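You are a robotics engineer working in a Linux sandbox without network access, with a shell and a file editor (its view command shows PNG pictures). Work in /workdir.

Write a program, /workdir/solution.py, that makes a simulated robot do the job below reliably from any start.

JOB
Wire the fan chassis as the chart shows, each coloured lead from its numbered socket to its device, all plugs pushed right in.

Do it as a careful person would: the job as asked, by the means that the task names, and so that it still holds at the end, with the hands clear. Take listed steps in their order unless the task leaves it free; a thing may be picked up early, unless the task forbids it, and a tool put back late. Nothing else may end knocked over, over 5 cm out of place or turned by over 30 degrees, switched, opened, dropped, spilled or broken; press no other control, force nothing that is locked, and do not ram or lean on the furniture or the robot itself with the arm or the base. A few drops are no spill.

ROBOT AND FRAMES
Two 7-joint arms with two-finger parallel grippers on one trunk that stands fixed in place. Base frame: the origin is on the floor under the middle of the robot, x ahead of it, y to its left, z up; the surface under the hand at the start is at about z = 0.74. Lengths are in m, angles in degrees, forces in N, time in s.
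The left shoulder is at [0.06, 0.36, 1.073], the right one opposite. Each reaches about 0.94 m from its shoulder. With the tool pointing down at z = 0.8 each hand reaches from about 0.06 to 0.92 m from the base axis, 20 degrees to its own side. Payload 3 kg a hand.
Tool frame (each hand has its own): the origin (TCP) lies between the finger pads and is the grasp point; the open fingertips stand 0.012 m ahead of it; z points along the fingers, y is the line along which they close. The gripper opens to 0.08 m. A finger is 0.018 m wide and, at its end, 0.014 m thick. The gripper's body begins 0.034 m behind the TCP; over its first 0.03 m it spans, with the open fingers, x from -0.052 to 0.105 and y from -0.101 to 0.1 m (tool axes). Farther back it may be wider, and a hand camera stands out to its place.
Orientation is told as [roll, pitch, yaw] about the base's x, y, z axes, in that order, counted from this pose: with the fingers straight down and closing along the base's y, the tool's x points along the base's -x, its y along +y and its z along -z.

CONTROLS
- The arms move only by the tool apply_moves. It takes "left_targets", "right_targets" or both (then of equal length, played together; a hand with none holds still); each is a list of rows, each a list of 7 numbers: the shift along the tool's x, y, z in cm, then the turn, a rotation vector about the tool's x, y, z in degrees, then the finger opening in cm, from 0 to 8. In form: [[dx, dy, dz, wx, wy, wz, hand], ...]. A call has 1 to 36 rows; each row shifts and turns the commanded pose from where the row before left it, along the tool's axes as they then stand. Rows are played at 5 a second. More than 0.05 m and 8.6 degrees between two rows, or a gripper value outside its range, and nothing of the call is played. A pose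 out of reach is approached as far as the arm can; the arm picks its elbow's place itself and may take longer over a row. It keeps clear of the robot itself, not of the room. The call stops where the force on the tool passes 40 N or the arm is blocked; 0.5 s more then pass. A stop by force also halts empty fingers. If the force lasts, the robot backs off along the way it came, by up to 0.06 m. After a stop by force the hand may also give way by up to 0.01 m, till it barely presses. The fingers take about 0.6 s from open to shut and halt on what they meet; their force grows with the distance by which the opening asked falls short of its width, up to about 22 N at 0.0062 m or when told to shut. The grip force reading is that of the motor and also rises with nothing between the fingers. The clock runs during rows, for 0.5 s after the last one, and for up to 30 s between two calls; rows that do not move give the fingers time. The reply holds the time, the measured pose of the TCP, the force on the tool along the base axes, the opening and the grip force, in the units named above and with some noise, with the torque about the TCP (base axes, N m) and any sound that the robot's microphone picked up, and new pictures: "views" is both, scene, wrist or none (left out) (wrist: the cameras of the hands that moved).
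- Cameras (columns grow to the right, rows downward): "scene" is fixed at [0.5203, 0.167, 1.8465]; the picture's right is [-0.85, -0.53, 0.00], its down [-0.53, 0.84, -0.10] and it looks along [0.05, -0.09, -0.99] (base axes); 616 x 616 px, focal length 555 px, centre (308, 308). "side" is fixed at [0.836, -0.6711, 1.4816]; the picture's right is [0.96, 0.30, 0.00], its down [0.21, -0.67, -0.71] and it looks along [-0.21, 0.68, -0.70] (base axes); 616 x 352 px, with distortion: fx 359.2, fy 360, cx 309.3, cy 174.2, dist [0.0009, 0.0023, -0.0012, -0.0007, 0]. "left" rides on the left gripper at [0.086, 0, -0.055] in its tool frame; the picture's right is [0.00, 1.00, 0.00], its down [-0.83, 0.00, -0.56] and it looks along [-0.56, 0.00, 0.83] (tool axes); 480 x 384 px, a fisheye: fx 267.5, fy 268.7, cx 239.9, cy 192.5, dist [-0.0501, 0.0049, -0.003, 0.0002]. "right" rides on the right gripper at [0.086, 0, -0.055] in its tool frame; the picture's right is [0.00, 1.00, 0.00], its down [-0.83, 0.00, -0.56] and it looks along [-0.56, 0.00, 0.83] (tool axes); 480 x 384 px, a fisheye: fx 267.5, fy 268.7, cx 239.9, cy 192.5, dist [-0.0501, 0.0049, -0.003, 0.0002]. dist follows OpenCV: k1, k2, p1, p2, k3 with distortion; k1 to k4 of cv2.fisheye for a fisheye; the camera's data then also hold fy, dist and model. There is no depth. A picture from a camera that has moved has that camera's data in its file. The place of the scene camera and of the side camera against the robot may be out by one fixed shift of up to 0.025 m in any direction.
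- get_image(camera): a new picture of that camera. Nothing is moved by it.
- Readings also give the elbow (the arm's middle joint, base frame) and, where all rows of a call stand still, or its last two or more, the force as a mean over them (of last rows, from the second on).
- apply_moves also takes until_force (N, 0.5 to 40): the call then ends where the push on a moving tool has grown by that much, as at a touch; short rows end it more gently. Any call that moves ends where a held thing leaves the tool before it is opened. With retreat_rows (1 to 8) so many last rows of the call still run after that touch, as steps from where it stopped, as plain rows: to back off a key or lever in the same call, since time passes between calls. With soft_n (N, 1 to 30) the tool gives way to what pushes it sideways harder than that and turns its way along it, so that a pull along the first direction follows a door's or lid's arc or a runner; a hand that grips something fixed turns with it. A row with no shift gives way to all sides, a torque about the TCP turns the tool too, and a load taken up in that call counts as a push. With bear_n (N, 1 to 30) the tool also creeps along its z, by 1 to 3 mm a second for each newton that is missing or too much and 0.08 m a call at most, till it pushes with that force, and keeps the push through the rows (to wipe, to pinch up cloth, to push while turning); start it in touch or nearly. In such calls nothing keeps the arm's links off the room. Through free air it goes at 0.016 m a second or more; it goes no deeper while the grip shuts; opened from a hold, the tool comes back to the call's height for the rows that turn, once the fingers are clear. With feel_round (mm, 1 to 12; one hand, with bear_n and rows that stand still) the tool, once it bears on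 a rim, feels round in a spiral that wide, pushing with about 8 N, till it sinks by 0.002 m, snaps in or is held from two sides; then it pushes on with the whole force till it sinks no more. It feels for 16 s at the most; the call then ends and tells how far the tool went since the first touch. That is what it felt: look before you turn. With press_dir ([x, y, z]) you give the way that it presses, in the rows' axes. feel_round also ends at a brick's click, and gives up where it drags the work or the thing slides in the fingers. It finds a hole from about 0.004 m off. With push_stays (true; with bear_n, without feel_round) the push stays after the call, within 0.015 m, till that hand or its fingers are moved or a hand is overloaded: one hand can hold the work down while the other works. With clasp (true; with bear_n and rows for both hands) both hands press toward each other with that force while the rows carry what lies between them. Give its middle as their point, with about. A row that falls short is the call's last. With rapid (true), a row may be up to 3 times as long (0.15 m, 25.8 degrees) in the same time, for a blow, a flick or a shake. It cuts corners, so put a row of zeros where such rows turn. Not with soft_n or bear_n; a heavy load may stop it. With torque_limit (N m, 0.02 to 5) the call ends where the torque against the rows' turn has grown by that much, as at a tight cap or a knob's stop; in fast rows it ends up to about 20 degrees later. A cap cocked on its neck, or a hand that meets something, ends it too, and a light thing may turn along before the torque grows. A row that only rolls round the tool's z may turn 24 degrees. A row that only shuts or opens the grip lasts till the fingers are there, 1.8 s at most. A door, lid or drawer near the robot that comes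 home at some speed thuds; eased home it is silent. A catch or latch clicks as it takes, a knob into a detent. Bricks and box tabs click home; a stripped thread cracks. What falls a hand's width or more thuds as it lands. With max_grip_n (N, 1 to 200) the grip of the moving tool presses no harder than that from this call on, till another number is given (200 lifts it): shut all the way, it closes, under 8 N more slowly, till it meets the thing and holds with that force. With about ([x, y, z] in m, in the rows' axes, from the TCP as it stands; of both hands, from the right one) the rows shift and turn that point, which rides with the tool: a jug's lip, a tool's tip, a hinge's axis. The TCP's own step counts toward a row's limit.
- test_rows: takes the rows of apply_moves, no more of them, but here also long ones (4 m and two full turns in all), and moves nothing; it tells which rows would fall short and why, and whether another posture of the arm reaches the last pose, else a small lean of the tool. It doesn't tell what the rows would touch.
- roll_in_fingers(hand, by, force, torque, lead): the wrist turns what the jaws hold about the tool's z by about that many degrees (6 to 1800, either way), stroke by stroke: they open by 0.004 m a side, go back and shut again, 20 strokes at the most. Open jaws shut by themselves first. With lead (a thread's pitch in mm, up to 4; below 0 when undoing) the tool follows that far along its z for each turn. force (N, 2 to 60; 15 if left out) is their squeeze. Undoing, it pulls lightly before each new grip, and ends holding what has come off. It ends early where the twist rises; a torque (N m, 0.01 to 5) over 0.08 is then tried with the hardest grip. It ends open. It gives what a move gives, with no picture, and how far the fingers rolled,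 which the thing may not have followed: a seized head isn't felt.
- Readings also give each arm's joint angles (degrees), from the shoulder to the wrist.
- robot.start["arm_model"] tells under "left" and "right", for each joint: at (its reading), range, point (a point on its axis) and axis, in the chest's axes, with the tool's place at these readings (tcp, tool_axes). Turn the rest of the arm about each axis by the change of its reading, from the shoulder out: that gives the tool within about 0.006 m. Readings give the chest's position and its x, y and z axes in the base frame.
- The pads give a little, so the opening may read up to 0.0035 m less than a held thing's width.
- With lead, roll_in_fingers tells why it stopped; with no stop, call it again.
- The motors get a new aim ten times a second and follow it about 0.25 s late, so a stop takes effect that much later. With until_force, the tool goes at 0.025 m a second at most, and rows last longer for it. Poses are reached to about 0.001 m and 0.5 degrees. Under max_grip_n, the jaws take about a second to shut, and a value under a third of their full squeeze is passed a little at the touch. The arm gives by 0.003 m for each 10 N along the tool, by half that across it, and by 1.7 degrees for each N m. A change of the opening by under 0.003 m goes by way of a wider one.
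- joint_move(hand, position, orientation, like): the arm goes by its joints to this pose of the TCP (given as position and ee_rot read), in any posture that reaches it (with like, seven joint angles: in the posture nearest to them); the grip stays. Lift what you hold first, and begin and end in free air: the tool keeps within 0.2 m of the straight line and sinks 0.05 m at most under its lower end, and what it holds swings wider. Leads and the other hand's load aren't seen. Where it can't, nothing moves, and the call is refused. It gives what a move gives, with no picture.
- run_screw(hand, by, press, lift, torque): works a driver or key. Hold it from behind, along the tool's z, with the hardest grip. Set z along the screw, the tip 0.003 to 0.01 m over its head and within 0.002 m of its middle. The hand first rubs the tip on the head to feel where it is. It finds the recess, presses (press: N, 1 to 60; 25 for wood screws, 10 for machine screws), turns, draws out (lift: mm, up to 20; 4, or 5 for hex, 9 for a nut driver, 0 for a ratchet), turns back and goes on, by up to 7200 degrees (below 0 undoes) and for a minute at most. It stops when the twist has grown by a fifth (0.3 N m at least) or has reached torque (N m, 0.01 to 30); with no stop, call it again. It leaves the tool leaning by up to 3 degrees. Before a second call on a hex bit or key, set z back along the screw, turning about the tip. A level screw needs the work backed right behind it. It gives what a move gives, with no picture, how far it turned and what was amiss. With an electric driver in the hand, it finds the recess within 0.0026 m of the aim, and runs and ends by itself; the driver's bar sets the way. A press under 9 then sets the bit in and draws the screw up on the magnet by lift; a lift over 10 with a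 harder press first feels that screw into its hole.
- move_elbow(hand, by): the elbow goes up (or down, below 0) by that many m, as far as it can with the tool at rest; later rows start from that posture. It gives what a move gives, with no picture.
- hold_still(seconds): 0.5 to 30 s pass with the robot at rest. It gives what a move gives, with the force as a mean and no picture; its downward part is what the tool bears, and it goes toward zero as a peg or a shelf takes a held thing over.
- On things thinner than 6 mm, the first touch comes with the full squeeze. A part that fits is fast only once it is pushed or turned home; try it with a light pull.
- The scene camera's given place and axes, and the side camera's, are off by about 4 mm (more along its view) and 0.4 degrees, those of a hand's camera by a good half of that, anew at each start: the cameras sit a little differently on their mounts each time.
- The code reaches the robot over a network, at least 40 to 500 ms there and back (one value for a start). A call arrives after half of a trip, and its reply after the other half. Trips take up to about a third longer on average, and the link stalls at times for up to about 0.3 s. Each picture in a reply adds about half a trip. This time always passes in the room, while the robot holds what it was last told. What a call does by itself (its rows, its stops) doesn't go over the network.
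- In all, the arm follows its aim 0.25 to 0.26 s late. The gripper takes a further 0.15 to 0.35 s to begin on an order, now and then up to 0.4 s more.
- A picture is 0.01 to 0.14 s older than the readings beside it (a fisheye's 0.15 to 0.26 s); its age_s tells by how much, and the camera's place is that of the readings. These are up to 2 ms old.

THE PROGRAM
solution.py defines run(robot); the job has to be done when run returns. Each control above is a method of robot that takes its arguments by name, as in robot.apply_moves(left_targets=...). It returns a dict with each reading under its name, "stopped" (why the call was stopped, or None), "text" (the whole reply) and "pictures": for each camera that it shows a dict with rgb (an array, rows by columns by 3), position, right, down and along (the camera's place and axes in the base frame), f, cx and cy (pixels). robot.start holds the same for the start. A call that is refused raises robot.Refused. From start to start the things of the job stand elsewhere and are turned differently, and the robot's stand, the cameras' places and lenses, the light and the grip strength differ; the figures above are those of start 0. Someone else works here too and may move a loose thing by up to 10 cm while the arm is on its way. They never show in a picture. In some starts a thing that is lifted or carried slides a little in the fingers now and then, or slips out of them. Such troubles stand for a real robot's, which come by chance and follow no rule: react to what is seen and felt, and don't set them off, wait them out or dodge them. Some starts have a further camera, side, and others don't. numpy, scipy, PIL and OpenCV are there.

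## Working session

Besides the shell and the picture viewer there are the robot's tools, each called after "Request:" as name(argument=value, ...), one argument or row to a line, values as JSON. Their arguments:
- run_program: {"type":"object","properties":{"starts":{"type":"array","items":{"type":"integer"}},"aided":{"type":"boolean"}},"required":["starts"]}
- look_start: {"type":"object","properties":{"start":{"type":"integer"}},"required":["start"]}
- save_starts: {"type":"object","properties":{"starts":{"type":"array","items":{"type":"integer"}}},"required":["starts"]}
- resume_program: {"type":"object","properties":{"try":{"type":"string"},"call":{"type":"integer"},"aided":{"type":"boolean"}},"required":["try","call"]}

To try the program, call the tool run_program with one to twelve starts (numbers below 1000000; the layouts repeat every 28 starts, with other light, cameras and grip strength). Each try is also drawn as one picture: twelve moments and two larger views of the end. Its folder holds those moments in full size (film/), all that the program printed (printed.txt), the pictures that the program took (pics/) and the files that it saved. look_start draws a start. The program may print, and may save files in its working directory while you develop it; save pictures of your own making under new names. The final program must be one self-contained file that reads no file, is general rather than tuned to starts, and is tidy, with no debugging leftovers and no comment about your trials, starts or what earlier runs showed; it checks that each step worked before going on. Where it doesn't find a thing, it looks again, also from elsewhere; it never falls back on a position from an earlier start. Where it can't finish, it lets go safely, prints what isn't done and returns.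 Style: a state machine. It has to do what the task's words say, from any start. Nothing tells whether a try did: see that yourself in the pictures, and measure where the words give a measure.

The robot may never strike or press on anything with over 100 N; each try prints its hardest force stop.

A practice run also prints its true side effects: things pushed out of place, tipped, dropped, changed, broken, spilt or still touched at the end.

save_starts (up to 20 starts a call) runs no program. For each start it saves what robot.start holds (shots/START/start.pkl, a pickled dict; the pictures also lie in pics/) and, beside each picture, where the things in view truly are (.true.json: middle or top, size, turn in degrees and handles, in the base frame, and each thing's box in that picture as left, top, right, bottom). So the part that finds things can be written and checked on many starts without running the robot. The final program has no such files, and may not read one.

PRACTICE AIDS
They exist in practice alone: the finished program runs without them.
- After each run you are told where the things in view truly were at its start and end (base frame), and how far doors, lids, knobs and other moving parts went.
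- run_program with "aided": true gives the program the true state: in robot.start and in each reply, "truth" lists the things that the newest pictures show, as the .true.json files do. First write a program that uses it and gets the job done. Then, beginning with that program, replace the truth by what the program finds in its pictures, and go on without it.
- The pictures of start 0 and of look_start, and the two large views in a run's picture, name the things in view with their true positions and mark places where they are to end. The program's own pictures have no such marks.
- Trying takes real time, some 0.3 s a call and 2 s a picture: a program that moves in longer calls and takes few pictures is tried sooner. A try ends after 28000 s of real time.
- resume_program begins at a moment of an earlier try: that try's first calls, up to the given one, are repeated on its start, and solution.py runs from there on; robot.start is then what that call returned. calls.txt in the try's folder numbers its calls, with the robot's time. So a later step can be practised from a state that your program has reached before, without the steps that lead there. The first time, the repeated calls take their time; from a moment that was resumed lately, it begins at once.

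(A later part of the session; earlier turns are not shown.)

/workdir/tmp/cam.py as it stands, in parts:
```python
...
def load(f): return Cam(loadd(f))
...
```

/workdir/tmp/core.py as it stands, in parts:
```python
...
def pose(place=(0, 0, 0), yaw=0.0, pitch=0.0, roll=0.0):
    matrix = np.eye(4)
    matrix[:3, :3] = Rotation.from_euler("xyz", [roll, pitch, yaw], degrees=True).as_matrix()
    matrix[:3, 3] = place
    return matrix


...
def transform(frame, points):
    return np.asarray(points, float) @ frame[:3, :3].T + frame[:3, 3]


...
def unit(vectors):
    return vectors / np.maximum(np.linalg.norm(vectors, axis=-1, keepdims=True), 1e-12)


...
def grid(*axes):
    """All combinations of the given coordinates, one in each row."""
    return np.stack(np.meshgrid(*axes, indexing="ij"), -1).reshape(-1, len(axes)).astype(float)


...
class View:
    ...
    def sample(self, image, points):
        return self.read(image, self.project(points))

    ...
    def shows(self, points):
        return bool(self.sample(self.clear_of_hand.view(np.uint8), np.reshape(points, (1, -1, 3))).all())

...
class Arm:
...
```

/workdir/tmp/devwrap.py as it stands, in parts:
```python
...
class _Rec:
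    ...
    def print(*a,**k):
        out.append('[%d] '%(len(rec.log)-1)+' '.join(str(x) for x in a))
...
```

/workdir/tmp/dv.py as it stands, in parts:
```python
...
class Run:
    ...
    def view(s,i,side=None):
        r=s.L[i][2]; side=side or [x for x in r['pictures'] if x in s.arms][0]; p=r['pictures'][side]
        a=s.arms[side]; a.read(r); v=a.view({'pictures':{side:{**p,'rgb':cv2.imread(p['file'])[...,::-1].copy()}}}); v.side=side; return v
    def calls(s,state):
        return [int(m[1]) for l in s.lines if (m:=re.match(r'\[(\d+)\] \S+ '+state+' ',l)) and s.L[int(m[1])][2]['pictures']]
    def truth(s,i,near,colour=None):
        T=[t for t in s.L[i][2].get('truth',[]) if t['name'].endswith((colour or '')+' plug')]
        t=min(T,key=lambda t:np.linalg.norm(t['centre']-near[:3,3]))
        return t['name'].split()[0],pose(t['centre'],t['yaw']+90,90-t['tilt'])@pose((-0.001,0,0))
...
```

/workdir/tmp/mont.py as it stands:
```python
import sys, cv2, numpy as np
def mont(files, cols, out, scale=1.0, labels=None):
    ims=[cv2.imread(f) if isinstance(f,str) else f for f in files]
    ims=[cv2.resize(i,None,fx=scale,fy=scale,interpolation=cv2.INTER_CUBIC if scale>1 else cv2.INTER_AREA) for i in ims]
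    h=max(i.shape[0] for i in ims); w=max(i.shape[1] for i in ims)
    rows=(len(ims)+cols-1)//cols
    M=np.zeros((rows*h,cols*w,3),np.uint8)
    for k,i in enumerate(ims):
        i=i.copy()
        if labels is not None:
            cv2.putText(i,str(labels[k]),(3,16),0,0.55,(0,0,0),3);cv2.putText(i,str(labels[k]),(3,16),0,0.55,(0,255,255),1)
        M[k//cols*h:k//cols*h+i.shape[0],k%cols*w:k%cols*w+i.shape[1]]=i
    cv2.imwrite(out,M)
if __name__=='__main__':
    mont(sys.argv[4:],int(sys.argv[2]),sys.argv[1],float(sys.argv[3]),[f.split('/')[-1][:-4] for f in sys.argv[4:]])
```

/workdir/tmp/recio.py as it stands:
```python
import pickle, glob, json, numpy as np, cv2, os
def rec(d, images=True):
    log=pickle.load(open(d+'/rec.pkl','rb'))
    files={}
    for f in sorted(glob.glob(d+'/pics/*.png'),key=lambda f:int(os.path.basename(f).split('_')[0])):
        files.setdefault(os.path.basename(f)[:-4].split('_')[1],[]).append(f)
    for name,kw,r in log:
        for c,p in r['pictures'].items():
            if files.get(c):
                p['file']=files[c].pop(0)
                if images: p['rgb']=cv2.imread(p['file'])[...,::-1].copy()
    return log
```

View /workdir/tmp/m.png

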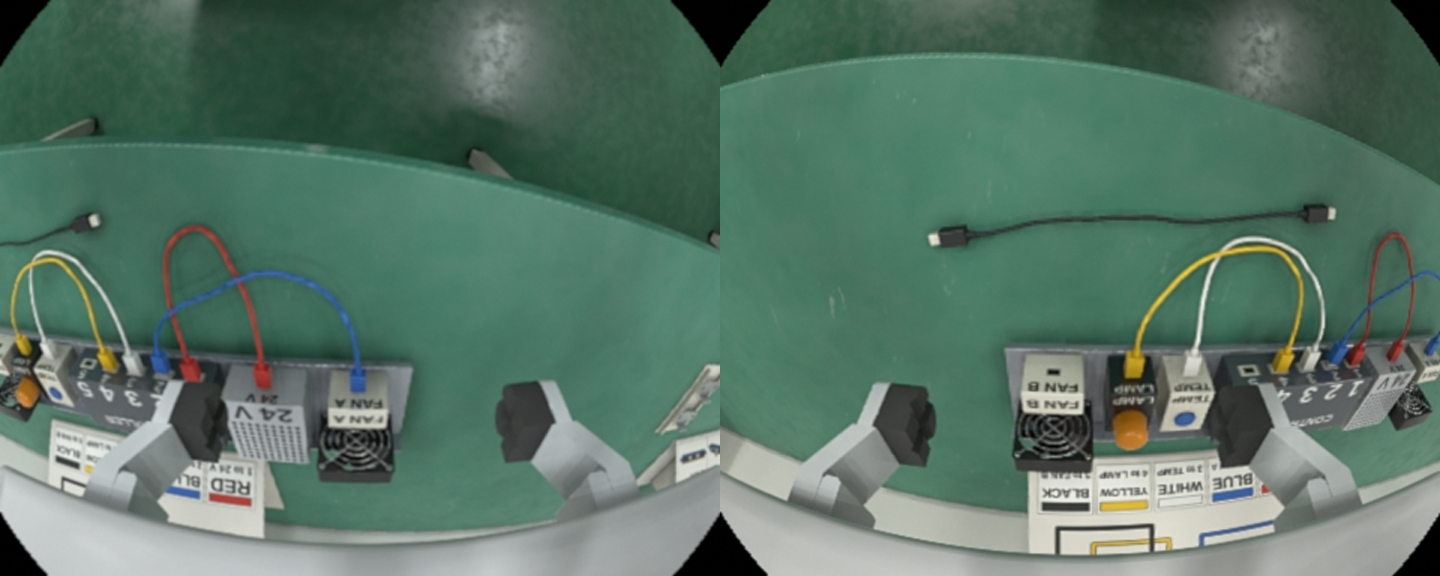

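```bash
cd /workdir && cat > tmp/t17.py <<'E'
from dv import *
import pickle
np.set_printoptions(precision=2)
def feats(rgb):
    red,green,blue=np.log(rgb+8).transpose(2,0,1); light=np.log(rgb.mean(2)+8); r,b=red-green,blue-green
    on=((r<-0.16)&(b<-0.04)&(b>-0.45)).astype(np.float32)
    def around(image):
        small=[cv2.resize(a,None,fx=0.25,fy=0.25,interpolation=cv2.INTER_AREA) for a in (image*on,on)]
        total,share=(cv2.GaussianBlur(a,(0,0),4)+0.01*a.mean()+1e-9 for a in small); return cv2.resize(total/share,image.shape[::-1])
    return np.dstack([light-around(light),r,b,around(r),around(b)]).astype(np.float32)
D={}
def add(v,T):
    F=feats(v.rgb)
    for t in T:
        if not t['name'].endswith(' plug') or t['centre'][2]>0.75: continue
        f=pose(t['centre'],t['yaw']+90)
        for k,pts in ((t['name'],grid((-0.005,0,0.003),(-0.002,0.002),[0.006])),('nose',grid([0.017],(-0.001,0.001),[0.003]))):
            P=transform(f,pts)
            if v.shows(P) and unit(v.place-P[0])[2]>0.6: D.setdefault(k,[]).append(np.median(v.sample(F,P[None])[0],0))
TR=pickle.load(open('tmp/truth.pkl','rb'))
for i in range(28):
    r=pickle.load(open(f'shots/{i}/start.pkl','rb'))
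    for s in('left','right'): add(Arm(s,r).view(r),TR[i])
for n in sys.argv[1:]:
    R=Run(n)
    for i in R.calls('approach')+R.calls('survey'):
        for s in R.L[i][2]['pictures']: add(R.view(i,s),R.L[i][2]['truth'])
for k,v in D.items():
    print(k,len(v),*['%s %s'%(n,np.percentile(np.array(v)[:,j],(0.5,3,50,97,99.5))) for j,n in enumerate(('L','r','b'))])
print(np.percentile(np.vstack(list(D.values()))[:,3:],(0.5,3,50,97,99.5),axis=0).T)
E
python3 tmp/t17.py 012_start0 012_start16
```

```text
red plug 122 L [0.05 0.06 0.12 0.2  0.26] r [0.56 0.64 0.9  1.07 1.08] b [-0.16 -0.15 -0.09 -0.02  0.01]
nose 790 L [0.11 0.36 0.7  0.84 0.9 ] r [-0.15 -0.09 -0.    0.1   0.12] b [-0.23 -0.18 -0.08 -0.    0.12]
blue plug 177 L [-0.06 -0.03  0.16  0.28  0.39] r [-0.5  -0.49 -0.33  0.47  0.5 ] b [0.28 0.31 0.44 0.53 0.56]
white plug 114 L [0.44 0.52 0.71 0.84 0.86] r [-0.06 -0.03  0.    0.08  0.08] b [-0.09 -0.09 -0.03  0.01  0.02]
yellow plug 171 L [0.34 0.37 0.43 0.51 0.52] r [0.06 0.07 0.18 0.28 0.29] b [-1.46 -1.41 -1.15 -0.71 -0.6 ]
black plug 202 L [-0.48 -0.43 -0.33 -0.05  0.03] r [-0.18 -0.13 -0.02  0.09  0.1 ] b [-0.14 -0.09 -0.03  0.03  0.06]
[[-0.48 -0.46 -0.36 -0.23 -0.19]
 [-0.24 -0.23 -0.17 -0.11 -0.08]]
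```

```bash
cd /workdir && ls && wc -l src/* && cat tmp/build.sh && cat src/00_head.py src/10_view.py
```

```text
__pycache__
pics
runs
shots
solution.py
src
start0
tmp
  106 src/00_head.py
  187 src/10_view.py
  140 src/20_chassis.py
  207 src/30_plugs.py
  122 src/40_arms.py
   97 src/50_bench.py
  182 src/60_plan.py
  172 src/70_machine.py
 1213 total
#!/bin/bash
cd /workdir
cat src/[0-9]*.py > tmp/core.py
if [ "$1" = final ]; then cp tmp/core.py solution.py; else cat tmp/core.py $@ tmp/devwrap.py > solution.py; fi
python3 -m py_compile solution.py
"""Wire the fan chassis: five leads, each from its numbered socket to its device.

A state machine surveys the bench with both hand cameras, chooses a plug, looks at it closely,
takes it, and either pushes it home or lays it where it can be taken better. Then it surveys again.

Poses are 4 x 4 matrices in the base frame. The chassis frame has its origin in socket 3, x into
the sockets, y to the left, z up. A plug's frame has its origin in the middle of the coloured
body, x toward the nose, y across the wide side.
"""
import itertools
from dataclasses import dataclass, field
from enum import Enum, auto
from functools import cached_property

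import cv2
import numpy as np
from scipy import ndimage
from scipy.optimize import least_squares
from scipy.spatial.transform import Rotation

CHART = {"red": ("1", "24 V"), "blue": ("2", "FAN A"), "white": ("3", "TEMP"),
         "yellow": ("4", "LAMP"), "black": ("5", "FAN B")}
SOCKETS = {"FAN A": 0.240, "24 V": 0.148, "1": 0.072, "2": 0.036, "3": 0.0, "4": -0.036,
           "5": -0.072, "TEMP": -0.138, "LAMP": -0.193, "FAN B": -0.266}
BENCH_Z = 0.74
SOCKET_HEIGHT = 0.040

# Boxes are (lowest corner, highest corner).
CHASSIS_BOXES = np.array([
    [(-0.004, -0.314, -0.040), (0.116, 0.296, -0.028)],   # base plate
    [(0.000, -0.296, -0.040), (0.116, 0.270, 0.027)],     # controller and devices
    [(0.017, -0.211, -0.040), (0.053, -0.175, 0.054)],    # lamp
    [(0.070, -0.306, -0.040), (0.116, -0.226, 0.054)],    # fan B
    [(0.070, 0.200, -0.040), (0.116, 0.280, 0.054)]])     # fan A
PLUG_BODY = np.array([(-0.012, -0.0075, -0.006), (0.012, 0.0075, 0.006)])
PLUG_NOSE = np.array([(0.012, -0.005, -0.003), (0.022, 0.005, 0.003)])
PLUG_HULL = np.array([(-0.020, -0.0075, -0.006), (0.022, 0.0075, 0.006)])
FINGER_TIP, FINGER_HALF_WIDTH, FINGER_THICKNESS = 0.012, 0.009, 0.014
CABLE_LENGTH, CABLE_THICKNESS = 0.28, 0.004


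# ---------------------------------------------------------------- geometry

def pose(place=(0, 0, 0), yaw=0.0, pitch=0.0, roll=0.0):
    matrix = np.eye(4)
    matrix[:3, :3] = Rotation.from_euler("xyz", [roll, pitch, yaw], degrees=True).as_matrix()
    matrix[:3, 3] = place
    return matrix


FINGERS_DOWN = np.diag([-1.0, 1.0, -1.0, 1.0])
inverse = np.linalg.inv


def tool_pose(place, yaw=0.0, pitch=0.0, roll=0.0):
    return pose(place, yaw, pitch, roll) @ FINGERS_DOWN


def transform(frame, points):
    return np.asarray(points, float) @ frame[:3, :3].T + frame[:3, 3]


def raised(frame, by):
    return pose((0, 0, by)) @ frame


def heading(frame):
    return float(np.degrees(np.arctan2(frame[1, 0], frame[0, 0])))


def wrap(angle, middle=0.0):
    return (angle - middle + 180) % 360 - 180 + middle


def unit(vectors):
    return vectors / np.maximum(np.linalg.norm(vectors, axis=-1, keepdims=True), 1e-12)


def apart(a, b):
    return float(np.linalg.norm(a[:3, 3] - b[:3, 3]))


def grid(*axes):
    """All combinations of the given coordinates, one in each row."""
    return np.stack(np.meshgrid(*axes, indexing="ij"), -1).reshape(-1, len(axes)).astype(float)


def corners(box):
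    return grid(*np.transpose(box))


def box_distance(points, box):
    """Signed distance of points from a box."""
    outside = np.maximum(box[0] - points, points - box[1])
    return np.linalg.norm(np.maximum(outside, 0), axis=-1) + np.minimum(outside.max(-1), 0)


def ramp(value, zero, one):
    return np.clip((value - zero) / (one - zero), 0, 1)


def peak_offset(before, top, after):
    """Where a parabola through three evenly spaced values peaks, from the middle one."""
    return np.clip(0.5 * (after - before) / np.maximum(2 * top - before - after, 1e-9), -1, 1)


# ---------------------------------------------------------------- hand cameras

class View:
    """A hand camera's fisheye picture, with the tool's pose and opening at that time."""

    def __init__(self, picture, tool, opening, mount):
        self.rgb = np.asarray(picture["rgb"], np.float32)
        self.grey = self.rgb.mean(2)
        self.tool, self.opening = tool, opening
        self.focal = np.array([picture["f"], picture["fy"]])
        self.centre = np.array([picture["cx"], picture["cy"]])
        self.lens = np.append(np.asarray(picture["dist"], float)[::-1], 1.0)
        self.mount_at(mount)

    def mount_at(self, mount):
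        """Set the camera's pose in the tool's frame."""
        self.mount, self.pose = mount, self.tool @ mount
        self.place = self.pose[:3, 3]

    def project(self, points):
        local = (np.asarray(points, float) - self.place) @ self.pose[:3, :3]
        radius = np.maximum(np.hypot(local[..., 0], local[..., 1]), 1e-9)
        angle = np.minimum(np.arctan2(radius, local[..., 2]), 1.5)
        scale = angle * np.polyval(self.lens, angle * angle) / radius
        return local[..., :2] * scale[..., None] * self.focal + self.centre

    @staticmethod
    def read(image, pixels):
        """Interpolate an image at a two-dimensional array of pixels."""
        return cv2.remap(image, pixels.astype(np.float32), None, cv2.INTER_LINEAR)

    def sample(self, image, points):
        return self.read(image, self.project(points))

    def silhouette(self, frame, boxes):
        """Mask of the pixels that boxes cover; they are cut in slices, since the lens bends them."""
        mask = np.zeros(self.grey.shape, np.uint8)
        for low, high in boxes:
            cuts = np.linspace(low[1], high[1], 2 + int((high[1] - low[1]) / 0.02))
            for span in zip(cuts, cuts[1:]):
                part = grid((low[0], high[0]), span, (low[2], high[2]))
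                pixels = np.rint(self.project(transform(frame, part))).astype(np.int32)
                cv2.fillConvexPoly(mask, cv2.convexHull(pixels), 1)
        return mask > 0

    @cached_property
    def clear_of_hand(self):
        """Mask of the pixels inside the lens's circle that the hand itself doesn't cover."""
        inner = self.opening / 2 - 0.001
        boxes = [[(-0.024, -0.105, -0.052), (0.024, 0.105, -0.032)]]
        for sign in (-1, 1):
            for outer, tip in ((0.016, 0.012), (0.028, -0.004)):
                near, far = sorted((sign * inner, sign * (inner + outer)))
                boxes.append([(-0.011, near, -0.036), (0.011, far, tip)])
        rows, columns = np.indices(self.grey.shape)
        in_lens = np.hypot(columns - self.centre[0], rows - self.centre[1]) < 1.03 * self.focal[0]
        return in_lens & ~self.silhouette(self.tool, boxes)

    def shows(self, points):
        return bool(self.sample(self.clear_of_hand.view(np.uint8), np.reshape(points, (1, -1, 3))).all())

    def rays(self, pixels):
        bent = (np.asarray(pixels, float) - self.centre) / self.focal
        radius = np.maximum(np.linalg.norm(bent, axis=-1, keepdims=True), 1e-9)
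        angle = radius
        for _ in range(8):
            angle = radius / np.polyval(self.lens, angle * angle)
        return np.concatenate([bent * np.sin(angle) / radius, np.cos(angle)], -1) @ self.pose[:3, :3].T

    def at_height(self, pixels, z):
        rays = self.rays(pixels)
        return self.place + rays * (z - self.place[2]) / np.minimum(rays[..., 2:], -1e-3)

    @cached_property
    def colours(self):
        """For each lead's colour, and for the green mat, how much each pixel looks like it."""
        return colour_maps(self.rgb)


def colour_maps(rgb):
    red, green, blue = np.log(rgb + 8).transpose(2, 0, 1)
    light = np.log(rgb.mean(2) + 8)
    redness, blueness = red - green, blue - green
    on_mat = ((redness < -0.16) & (blueness < -0.04) & (blueness > -0.45)).astype(np.float32)

    def around(image):
        """The mat's own value near each pixel, which follows shadows and colour casts."""
        small = [cv2.resize(a, None, fx=0.25, fy=0.25, interpolation=cv2.INTER_AREA)
                 for a in (image * on_mat, on_mat)]
        total, share = (cv2.GaussianBlur(a, (0, 0), 4) + 0.01 * a.mean() + 1e-9 for a in small)
        return cv2.resize(total / share, image.shape[::-1])

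    lighter = light - around(light)
    greenness = redness / np.minimum(around(redness), -0.2)
    neutral = ramp(greenness, 0.7, 0.3) * ramp(redness, 0.4, 0.2) * ramp(blueness, 0.3, 0.15)
    maps = {"red": ramp(redness, 0.15, 0.55) * ramp(blueness, -0.6, -0.35),
            "blue": ramp(blueness, 0.0, 0.3) * ramp(blue - red, 0.25, 0.5),
            "yellow": ramp(blueness, -0.4, -0.8) * ramp(redness, 0.6, 0.4) * ramp(redness, -0.25, -0.05),
            "white": neutral * ramp(blueness, -0.5, -0.25) * ramp(lighter, 0.1, 0.45),
            "black": neutral * ramp(blueness, -0.4, -0.2) * ramp(lighter, 0.05, -0.2)}
    maps["mat"] = np.clip(1 - sum(maps.values()), 0, 1)
    return {name: image.astype(np.float32) for name, image in maps.items()}


@dataclass
class Edges:
    """Points on a model's edges and where one picture shows these edges."""
    view: View
    points: np.ndarray
    pixels: np.ndarray
    normals: np.ndarray
    weights: np.ndarray

    def misfit(self, frame):
        seen = self.view.project(transform(frame, self.points))
        return ((seen - self.pixels) * self.normals).sum(1)


def find_edges(view, frame, model, strength, reach, image):
    """Search across a model's edges, up to `reach` pixels to either side.

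    `model` holds points, their edges' directions and a direction to the edges' outer side.
    `strength` turns the image's profiles (inside to outside, in half pixels) into edge strengths.
    """
    points, along, outward = model
    pixels, ahead, outside = (view.project(transform(frame, points + 1e-4 * step))
                              for step in (0, along, outward))
    normals = unit(ahead - pixels)[:, ::-1] * (1, -1)
    normals *= np.sign(((outside - pixels) * normals).sum(1))[:, None]
    steps = np.arange(-reach - 3, reach + 3.1, 0.5)
    profiles = view.read(image, pixels[:, None] + steps[:, None] * normals[:, None])
    strengths = strength(profiles)
    best = 6 + np.argmax((strengths * np.exp(-0.5 * (steps / reach) ** 2))[:, 6:-6], 1)
    before, top, after = (strengths[np.arange(len(best)), best + k] for k in (-1, 0, 1))
    offsets = steps[best] + 0.5 * peak_offset(before, top, after)
    in_picture = (profiles.sum(2) > 0).all(1)
    return Edges(view, points, pixels + offsets[:, None] * normals, normals,
                 ramp(top, 1.0, 6.0) * in_picture)


def slope(profiles):
    """Change per pixel along profiles that are sampled in half pixels."""
    return 2 * ndimage.gaussian_filter1d(profiles, 1.2, axis=1, order=1)


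def edge_model(segments, count):
    """Spread points over segments given as (start, end, outward direction)."""
    start, end, outward = np.asarray(segments, float).transpose(1, 0, 2)
    shares = (np.arange(count) + 1) / (count + 1)
    points = start[:, None] + shares[:, None] * (end - start)[:, None]
    return points.reshape(-1, 3), np.repeat(unit(end - start), count, 0), np.repeat(outward, count, 0)


PAD_BACK, PAD_END, PAD_TOP = 0.0094, 0.0100, -0.0050


def find_finger_edges(view, reach):
    """The outlines of the dark finger pads, which tie the camera to the tool."""
    segments = []
    for sign in (-1, 1):
        face, back, shank = (sign * (view.opening / 2 + y) for y in (0, PAD_BACK, 0.0083))
        x = FINGER_HALF_WIDTH
        segments += [((x, back, PAD_TOP), (x, back, PAD_END), (0, sign, 0)),
                     ((x, face, PAD_END), (x, back, PAD_END), (0, 0, 1)),
                     ((x, shank, PAD_TOP), (-x, shank, PAD_TOP), (0, sign, 0))]
    return find_edges(view, view.tool, edge_model(segments, 7),
                      lambda profiles: slope(profiles.mean(2)), reach, view.rgb)


def calibrate_on_fingers(view):
    """Correct where a view's camera sits on the hand; tell whether the fingers showed clearly enough."""
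    given, shift = view.mount, np.zeros(3)

    def misfit(shift):
        view.mount_at(given @ pose(shift))
        return np.append(edges.weights * edges.misfit(view.tool), shift / 0.01)

    for reach in (14, 10, 6, 3):
        edges = find_finger_edges(view, reach)
        shift = least_squares(misfit, shift, x_scale=0.001, loss="soft_l1", f_scale=0.3).x
        view.mount_at(given @ pose(shift))
    clear = np.mean((np.abs(edges.misfit(view.tool)) < 0.8) & (edges.weights > 0.5)) > 0.6
    if not clear:
        view.mount_at(given)
    return clear
```

```bash
cd /workdir && cat src/20_chassis.py src/30_plugs.py
```

```text
# ---------------------------------------------------------------- finding the chassis

# The chassis's front as rectangles: middle y, width, middle z, height, brightness.
FRONT = ([(0.240, 0.056, 0.001, 0.050, 0.9), (0.148, 0.082, 0.001, 0.050, 0.8),
          (0.000, 0.190, 0.001, 0.050, 0.3), (-0.138, 0.044, 0.001, 0.050, 0.9),
          (-0.193, 0.044, 0.001, 0.050, 0.1), (-0.266, 0.056, 0.001, 0.050, 0.9)]
         + [(SOCKETS[name], 0.021, 0.0, 0.015, 0.9) for name in "12345"]
         + [(SOCKETS["LAMP"], 0.0132, 0.0, 0.0092, 0.6)]
         + [(y, 0.012, 0.0, 0.008, 0.1) for y in SOCKETS.values()])
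MARK_PIXEL = 0.00025


def front_brightness(points):
    """The expected brightness at points of the chassis's front; NaN between the devices."""
    brightness = np.full(points.shape[:-1], np.nan, np.float32)
    for y, width, z, height, value in FRONT:
        brightness[(np.abs(points[..., 1] - y) < width / 2)
                   & (np.abs(points[..., 2] - z) < height / 2)] = value
    return brightness


def front_patch(middle, half_size):
    """A fine raster of points on the chassis's front."""
    across, up = (np.arange(-n, n + 1) * MARK_PIXEL for n in np.rint(np.divide(half_size, MARK_PIXEL)))
    return middle + grid([0], across, up).reshape(len(across), len(up), 3)


def lamp_candidates(view):
    hue, saturation, value = cv2.cvtColor(view.rgb / 255, cv2.COLOR_RGB2HSV).transpose(2, 0, 1)
    orange = (hue > 15) & (hue < 41) & (saturation > 0.45) & (value > 0.2)
    orange = cv2.morphologyEx(orange.astype(np.uint8), cv2.MORPH_OPEN, np.ones((4, 4), np.uint8))
    _, _, stats, middles = cv2.connectedComponentsWithStats(orange)
    for index in 1 + np.argsort(-stats[1:, cv2.CC_STAT_AREA])[:3]:
        place = view.at_height(middles[index], BENCH_Z + SOCKET_HEIGHT + 0.040)
        size = np.sqrt(stats[index, cv2.CC_STAT_AREA]) * np.linalg.norm(place - view.place) / view.focal[0]
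        if 0.012 < size < 0.05:
            yield place


def find_chassis(views):
    """The chassis's rough pose: near an orange lamp, where its front matches the pictures best."""
    points = grid([0], np.arange(-0.292, 0.27, 0.004), [-0.016, -0.006, 0.0, 0.006])
    points = points[np.isfinite(front_brightness(points))]
    expected = front_brightness(points)
    images = [np.dstack([np.log(cv2.GaussianBlur(view.grey, (0, 0), 0.8) + 20),
                         view.clear_of_hand]).astype(np.float32) for view in views]
    lamp = CHASSIS_BOXES[2].mean(0) * (1, 1, 0)

    def best_of(options):
        frames = [pose((x, y, BENCH_Z + SOCKET_HEIGHT), yaw) @ pose(-lamp) for x, y, yaw in options]
        placed = np.array([transform(frame, points) for frame in frames])
        scores, counts = 0, 0
        for view, image in zip(views, images):
            seen, weights = view.sample(image, placed).transpose(2, 0, 1)
            count = weights.sum(1, keepdims=True) + 1e-6
            a, b = (weights * (x - (weights * x).sum(1, keepdims=True) / count) for x in (seen, expected))
            scores += count[:, 0] * (a * b).sum(1) / np.sqrt((a * a).sum(1) * (b * b).sum(1) + 1e-6)
            counts += count[:, 0]
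        scores = scores / np.maximum(counts, 0.6 * len(points))
        best = int(np.argmax(scores))
        return scores[best], options[best], frames[best]

    wide, fine = np.linspace(-0.012, 0.012, 5), np.linspace(-1, 1, 7)
    found = [best_of((*place[:2], 0) + grid(wide, wide, np.arange(-30, 31, 2.5)))
             for view in views for place in lamp_candidates(view)]
    if not found:
        return None
    score, option, frame = max(found, key=lambda item: item[0])
    for shift, turn in ((0.009, 2.0), (0.003, 0.75)):
        score, option, frame = best_of(option + grid(fine * shift, fine * shift, fine * turn))
    return frame if score > 0.65 else None


def picture_blur(view, patch):
    """The picture's blur along the two axes of a raster, in steps of that raster."""
    pixels = view.project(patch[(0, 1, 0), (0, 0, 1)])
    return 0.7 / np.linalg.norm(pixels[1:] - pixels[0], axis=1)


@dataclass
class Mark:
    """A patch of the chassis's front that is easy to find again."""
    middle: np.ndarray
    half_size: tuple
    template: np.ndarray
    blur: np.ndarray

    def find(self, view, chassis, reach):
        """The pixel at which the view shows the mark, or None."""
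        middle = transform(chassis, self.middle)
        if unit(middle - view.place) @ chassis[:3, 0] < 0.4 or not view.shows([middle]):
            return None
        patch = transform(chassis, front_patch(self.middle, np.add(self.half_size, reach)))
        match = cv2.matchTemplate(ndimage.gaussian_filter(view.sample(view.grey, patch), self.blur),
                                  ndimage.gaussian_filter(self.template, picture_blur(view, patch)),
                                  cv2.TM_CCOEFF_NORMED)
        i, j = np.unravel_index(np.argmax(match), match.shape)
        if match[i, j] < 0.88 or not (0 < i < match.shape[0] - 1 and 0 < j < match.shape[1] - 1):
            return None
        shift = np.array([0, i + peak_offset(*match[i - 1:i + 2, j]) - match.shape[0] // 2,
                          j + peak_offset(*match[i, j - 1:j + 2]) - match.shape[1] // 2])
        return view.project(transform(chassis, self.middle + shift * MARK_PIXEL))


def socket_marks():
    middles, half_size = {name: np.array([0, y, 0.0]) for name, y in SOCKETS.items()}, (0.014, 0.009)
    return {name: Mark(middle, half_size, front_brightness(front_patch(middle, half_size)), np.ones(2))
            for name, middle in middles.items()}


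def label_marks(views, chassis):
    """The lettering over the sockets, which still shows when plugs fill these."""
    marks = {}
    for name, y in SOCKETS.items():
        middle, half_size = np.array([0, y, 0.017]), (0.012, 0.007)
        patch = transform(chassis, front_patch(middle, half_size))
        showing = [view for view in views if view.shows(patch)]
        if showing:
            view = min(showing, key=lambda view: picture_blur(view, patch).prod())
            marks["over " + name] = Mark(middle, half_size, view.sample(view.grey, patch), picture_blur(view, patch))
    return marks


def refine_chassis(views, chassis, marks, reach, height_doubt=1e-5):
    """The chassis's pose from its marks and the number of marks that agree with it."""
    sightings = [(view, mark.middle, pixel) for view in views for mark in marks
                 if (pixel := mark.find(view, chassis, reach)) is not None]
    if not sightings:
        return chassis, 0
    doubt = np.array([reach, reach, height_doubt, 100 * reach])

    def errors(change):
        frame = chassis @ pose(change[:3], change[3])
        return np.array([view.project(transform(frame, point)) - pixel for view, point, pixel in sightings])

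    change = least_squares(lambda c: np.append(errors(c), 0.3 * c / doubt), np.zeros(4),
                           x_scale=doubt, loss="soft_l1", f_scale=0.7).x
    return chassis @ pose(change[:3], change[3]), int((np.linalg.norm(errors(change), axis=1) < 2.5).sum())


# ---------------------------------------------------------------- finding plugs

@dataclass(eq=False)
class Plug:
    colour: str
    pose: np.ndarray
    score: float
    views: list = field(default_factory=list)


# Where a plug's own colour, its pale nose and its surroundings are looked for.
ON_BODY = grid(np.linspace(-0.0095, 0.0095, 4), (-0.0045, 0, 0.0045), [0.005])
ON_NOSE = grid((0.0175, 0.020), (-0.002, 0.002), [0.003])
ON_CABLE = grid((-0.016, -0.021, -0.027, -0.033), [0], [0])
BESIDE_PLUG = np.vstack([grid((-0.008, 0.0, 0.008), (-0.014, 0.014), [0]),
                         grid([-0.024], (-0.008, 0.008), [0]),
                         grid([0.020], (-0.011, 0.011), [0.002]),
                         grid((0.027, 0.032), [0], [0.002])])


def match_plug(view, colour, place, yaws, reach):
    """The best match of a level plug within reach of a place."""
    own, pale = view.colours[colour], view.colours["white"]
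    turn = (yaws[1] - yaws[0]) / 2
    for _ in range(2):
        shifts = np.linspace(-reach, reach, 7)
        options = grid(place[0] + shifts, place[1] + shifts, yaws)
        turns = Rotation.from_euler("z", options[:, 2:], degrees=True).as_matrix()
        middles = np.column_stack([options[:, :2], np.full(len(options), place[2])])

        def share(image, points):
            return view.sample(image, middles[:, None] + points @ turns.transpose(0, 2, 1)).mean(1)

        scores = (0.45 * share(own, ON_BODY) + 0.3 * share(pale, ON_NOSE) + 0.25 * share(own, ON_CABLE)
                  - 0.6 * share(own, BESIDE_PLUG) - 0.2 * share(pale, BESIDE_PLUG[-4:]))
        best = int(np.argmax(scores))
        place, yaw = middles[best], options[best, 2]
        yaws, reach = yaw + np.linspace(-turn, turn, 5), reach / 3
    return Plug(colour, pose(place, yaw), float(scores[best]), [view])


def find_plugs(view, colour, allowed):
    """All plugs of one colour whose body shows in the allowed pixels, the best first."""
    thickness = cv2.distanceTransform(((view.colours[colour] > 0.5) & allowed).astype(np.uint8),
                                      cv2.DIST_L2, 5)
    thickness = cv2.GaussianBlur(thickness, (0, 0), 1.0)
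    pixels = np.argwhere((thickness > 1.6) & (thickness >= ndimage.maximum_filter(thickness, 5)))[:, ::-1]
    places = view.at_height(pixels, BENCH_Z + PLUG_BODY[1, 2])
    distances = np.linalg.norm(places - view.place, axis=1)
    radii = thickness[pixels[:, 1], pixels[:, 0]] * distances / view.focal[0]
    tried, plugs = [], []
    for index in np.argsort(-radii):
        place = places[index]
        if (0.0036 < radii[index] < 0.014 and distances[index] < min(0.6, 2.6 * (view.place[2] - BENCH_Z))
                and all(np.linalg.norm(place - other) > 0.008 for other in tried) and len(tried) < 12):
            tried.append(place)
            plugs.append(match_plug(view, colour, place, np.arange(0, 360, 12), 0.0075))
    return distinct([plug for plug in plugs if plug.score > 0.55], lambda plug: plug.score)


def distinct(plugs, rank):
    """Merge the sightings of the same plug into the one that ranks highest."""
    kept = []
    for plug in sorted(plugs, key=rank, reverse=True):
        same = next((other for other in kept if apart(plug.pose, other.pose) < 0.014), None)
        if same is None:
            kept.append(plug)
        elif same.colour == plug.colour and apart(plug.pose, same.pose) < 0.007:
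            same.views += [view for view in plug.views if view not in same.views]
    return kept


def box_outline(box, eye):
    """The edges of a box that form its outline seen from a point, as segments."""
    segments = []
    for along in range(3):
        across = [axis for axis in range(3) if axis != along]
        for ends in itertools.product((0, 1), repeat=2):
            signs = 2 * np.array(ends) - 1
            facing = signs * (eye[across] - box[ends, across]) > 0
            if facing.sum() == 1:
                segment = np.array([box[0], box[1], np.zeros(3)])
                segment[:2, across], segment[2, across] = box[ends, across], signs
                segments.append(segment)
    return segments


def hidden_by(box, points, eye):
    """Which points a box hides from the eye."""
    with np.errstate(divide="ignore", invalid="ignore"):
        crossings = (np.asarray(box)[:, None] - points) / (eye - points)
    return np.maximum(crossings.min(0).max(1), 0) < crossings.max(0).min(1)


def find_plug_edges(view, colour, frame, reach):
    """The outlines of a plug's body and nose near a guess of its pose."""
    eye = transform(inverse(frame), view.place)
    rounding = np.array([[0.0002], [-0.0002]])
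    sleeve = [(-0.045, -0.005, -0.005), (-0.012, 0.005, 0.005)]
    found = []
    for box, hiding, name, count in ((PLUG_BODY, (PLUG_NOSE - 4 * rounding, sleeve), colour, 7),
                                     (PLUG_NOSE, (PLUG_BODY - 4 * rounding,), "white", 4)):
        model = edge_model(box_outline(box + rounding, eye), count)
        shown = ~np.any([hidden_by(other, model[0], eye) for other in hiding], 0)
        if shown.any():
            image = np.dstack([view.rgb, view.colours[name]])
            found.append(find_edges(view, frame, [part[shown] for part in model], colour_end, reach, image))
    return found


def colour_end(profiles):
    """Edge strength where a colour, the profiles' fourth channel, gives way to another."""
    own = ndimage.uniform_filter1d(profiles[..., 3], 4, axis=1)
    ending = np.clip(np.roll(own, 3, 1) - np.roll(own, -4, 1), 0, 1)
    return np.sqrt(np.linalg.norm(slope(profiles[..., :3]), axis=2)) * 3 * ramp(ending, 0.1, 0.6)


def fit_plug(views, colour, guess, doubt, reaches=(0.003, 0.0015, 0.001)):
    """Fit a plug's outline. `doubt` is how far the guess may be off in x, y, z, yaw, pitch, roll.

    Returns the pose and the share of the outline that the pictures confirm.
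    """
    doubt, change = np.asarray(doubt, float), np.zeros(6)

    def placed(change):
        return guess @ pose(change[:3] * doubt[:3], *(change[3:] * doubt[3:]))

    def misfit(change):
        frame = placed(change)
        return np.concatenate([edges.misfit(frame) for edges in found])

    for reach in reaches:
        frame = placed(change)
        found = [edges for view in views for edges in find_plug_edges(
            view, colour, frame, max(2, round(reach * view.focal[0] / apart(frame, view.pose))))]
        weights = np.concatenate([edges.weights for edges in found])
        errors = misfit(change)
        rates = np.column_stack([(misfit(change + step) - errors) / 0.01 for step in 0.01 * np.eye(6)])
        step = np.zeros(6)
        for tolerance in (4.0, 2.0, 1.0, 0.7, 0.5, 0.5):
            trust = weights / (1 + ((errors + rates @ step) / tolerance) ** 2) / 0.5 ** 2
            step = -np.linalg.solve(rates.T * trust @ rates + np.eye(6), rates.T * trust @ errors + change)
        change = change + step
    return placed(change), float(np.mean((np.abs(misfit(change)) < 1.0) & (weights > 0.3)))


# The edges of a held plug's left half that the hand's camera sees: start and end in mm, the way
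# outward, and whether the outer side is the paler (1) or the darker one (-1).
RIMS = {"lower rear": ((-11.6, 4.0, -5.6), (-11.6, 6.8, -5.6), (0, 0, -1), 0),
        "upper rear": ((-11.6, 4.0, 5.6), (-11.6, 6.8, 5.6), (0, 0, 1), 0),
        "upright rear": ((-11.6, 7.2, -5.5), (-11.6, 7.2, 2.0), (0, 1, 0), 0),
        "upper side": ((-10.0, 7.2, 5.6), (11.0, 7.2, 5.6), (0, 1, 0), 0),
        "shoulder": ((11.6, 5.5, 5.6), (11.6, 6.8, 5.6), (0, 0, 1), 0),
        "nose root": ((11.6, 0.0, 5.6), (11.6, 4.0, 5.6), (0, 0, 1), 1),
        "nose tip": ((21.7, 0.0, 2.8), (21.7, 4.0, 2.8), (0, 0, 1), -1)}


def rim_strength(view, frame, rim, mirror, offsets):
    """A rim's middle, its normal in the picture, and how much of an edge shows at offsets along that."""
    start, end, outward, contrast = RIMS[rim]
    points = 0.001 * np.linspace(start, end, 7)[1:-1] * (1, mirror, 1)
    pixels = view.project(transform(frame, points))
    normal = unit(pixels[-1] - pixels[0])[::-1] * (1, -1)
    beyond = view.project(transform(frame, points[2] + np.multiply(outward, (1e-4, 1e-4 * mirror, 1e-4))))
    normal *= np.sign((beyond - pixels[2]) @ normal)
    profile = view.read(view.rgb, pixels[:, None] + offsets[:, None] * normal).mean(0, keepdims=True)
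    change = np.maximum(contrast * slope(profile.min(2)), 0) if contrast else np.sqrt((slope(profile) ** 2).mean(2))
    if rim == "upper rear":
        change = 2 * ndimage.gaussian_filter1d(change, 2.5)
    return points[2], normal, change[0] / (change[0] + 8)


def fit_held_plug(view, colour, guess, pitch_doubt):
    """Fit a plug that is flat between the pads, where it can only slide and pivot.

    Returns its pose and the share of its edges that the picture confirms.
    """
    offsets = np.arange(-26, 26.1, 0.5)
    doubt = np.array([0.002, 0.0004, 0.0007, pitch_doubt])
    widest = np.array([0.007, 0.0006, 0.005, 10.0])

    def placed(change):
        return guess @ pose(change[:3], pitch=change[3])

    def improve(change, span):
        frame = placed(change)
        fine, coarse = np.linspace(-span, span, 21), np.linspace(-span, span, 3)
        steps = grid(fine, coarse, fine, fine[::2])
        nose_hidden = hidden_by(PLUG_BODY, np.array([(0.021, 0, 0.003)]), transform(inverse(frame), view.place))[0]
        nudged = [frame] + [placed(change + nudge) for nudge in np.diag(widest / 100)]
        support = []
        for rim, mirror in itertools.product(RIMS, (-1, 1)):
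            if "nose" in rim and nose_hidden or rim == "nose root" and colour == "white":
                rim = "shoulder"
            middle, normal, strength = rim_strength(view, frame, rim, mirror, offsets)
            seen = view.project([transform(each, middle) for each in nudged]) @ normal
            support.append(np.interp(100 * steps @ (seen[1:] - seen[0]), offsets, strength))
        changes = change + steps * widest
        scores = np.sum(support, 0) - 0.25 * np.log1p((changes / doubt) ** 2).sum(1)
        best = int(np.argmax(scores))
        return scores[best], changes[best], np.mean(np.array(support)[:, best] > 0.3)

    rough = [improve(np.array([0, 0, 0, pitch]), 1.0)[1] for pitch in (-20, 0, 20)]
    _, change, share = max((improve(change, 0.25) for change in rough), key=lambda fit: fit[0])
    return placed(change), float(share)
```

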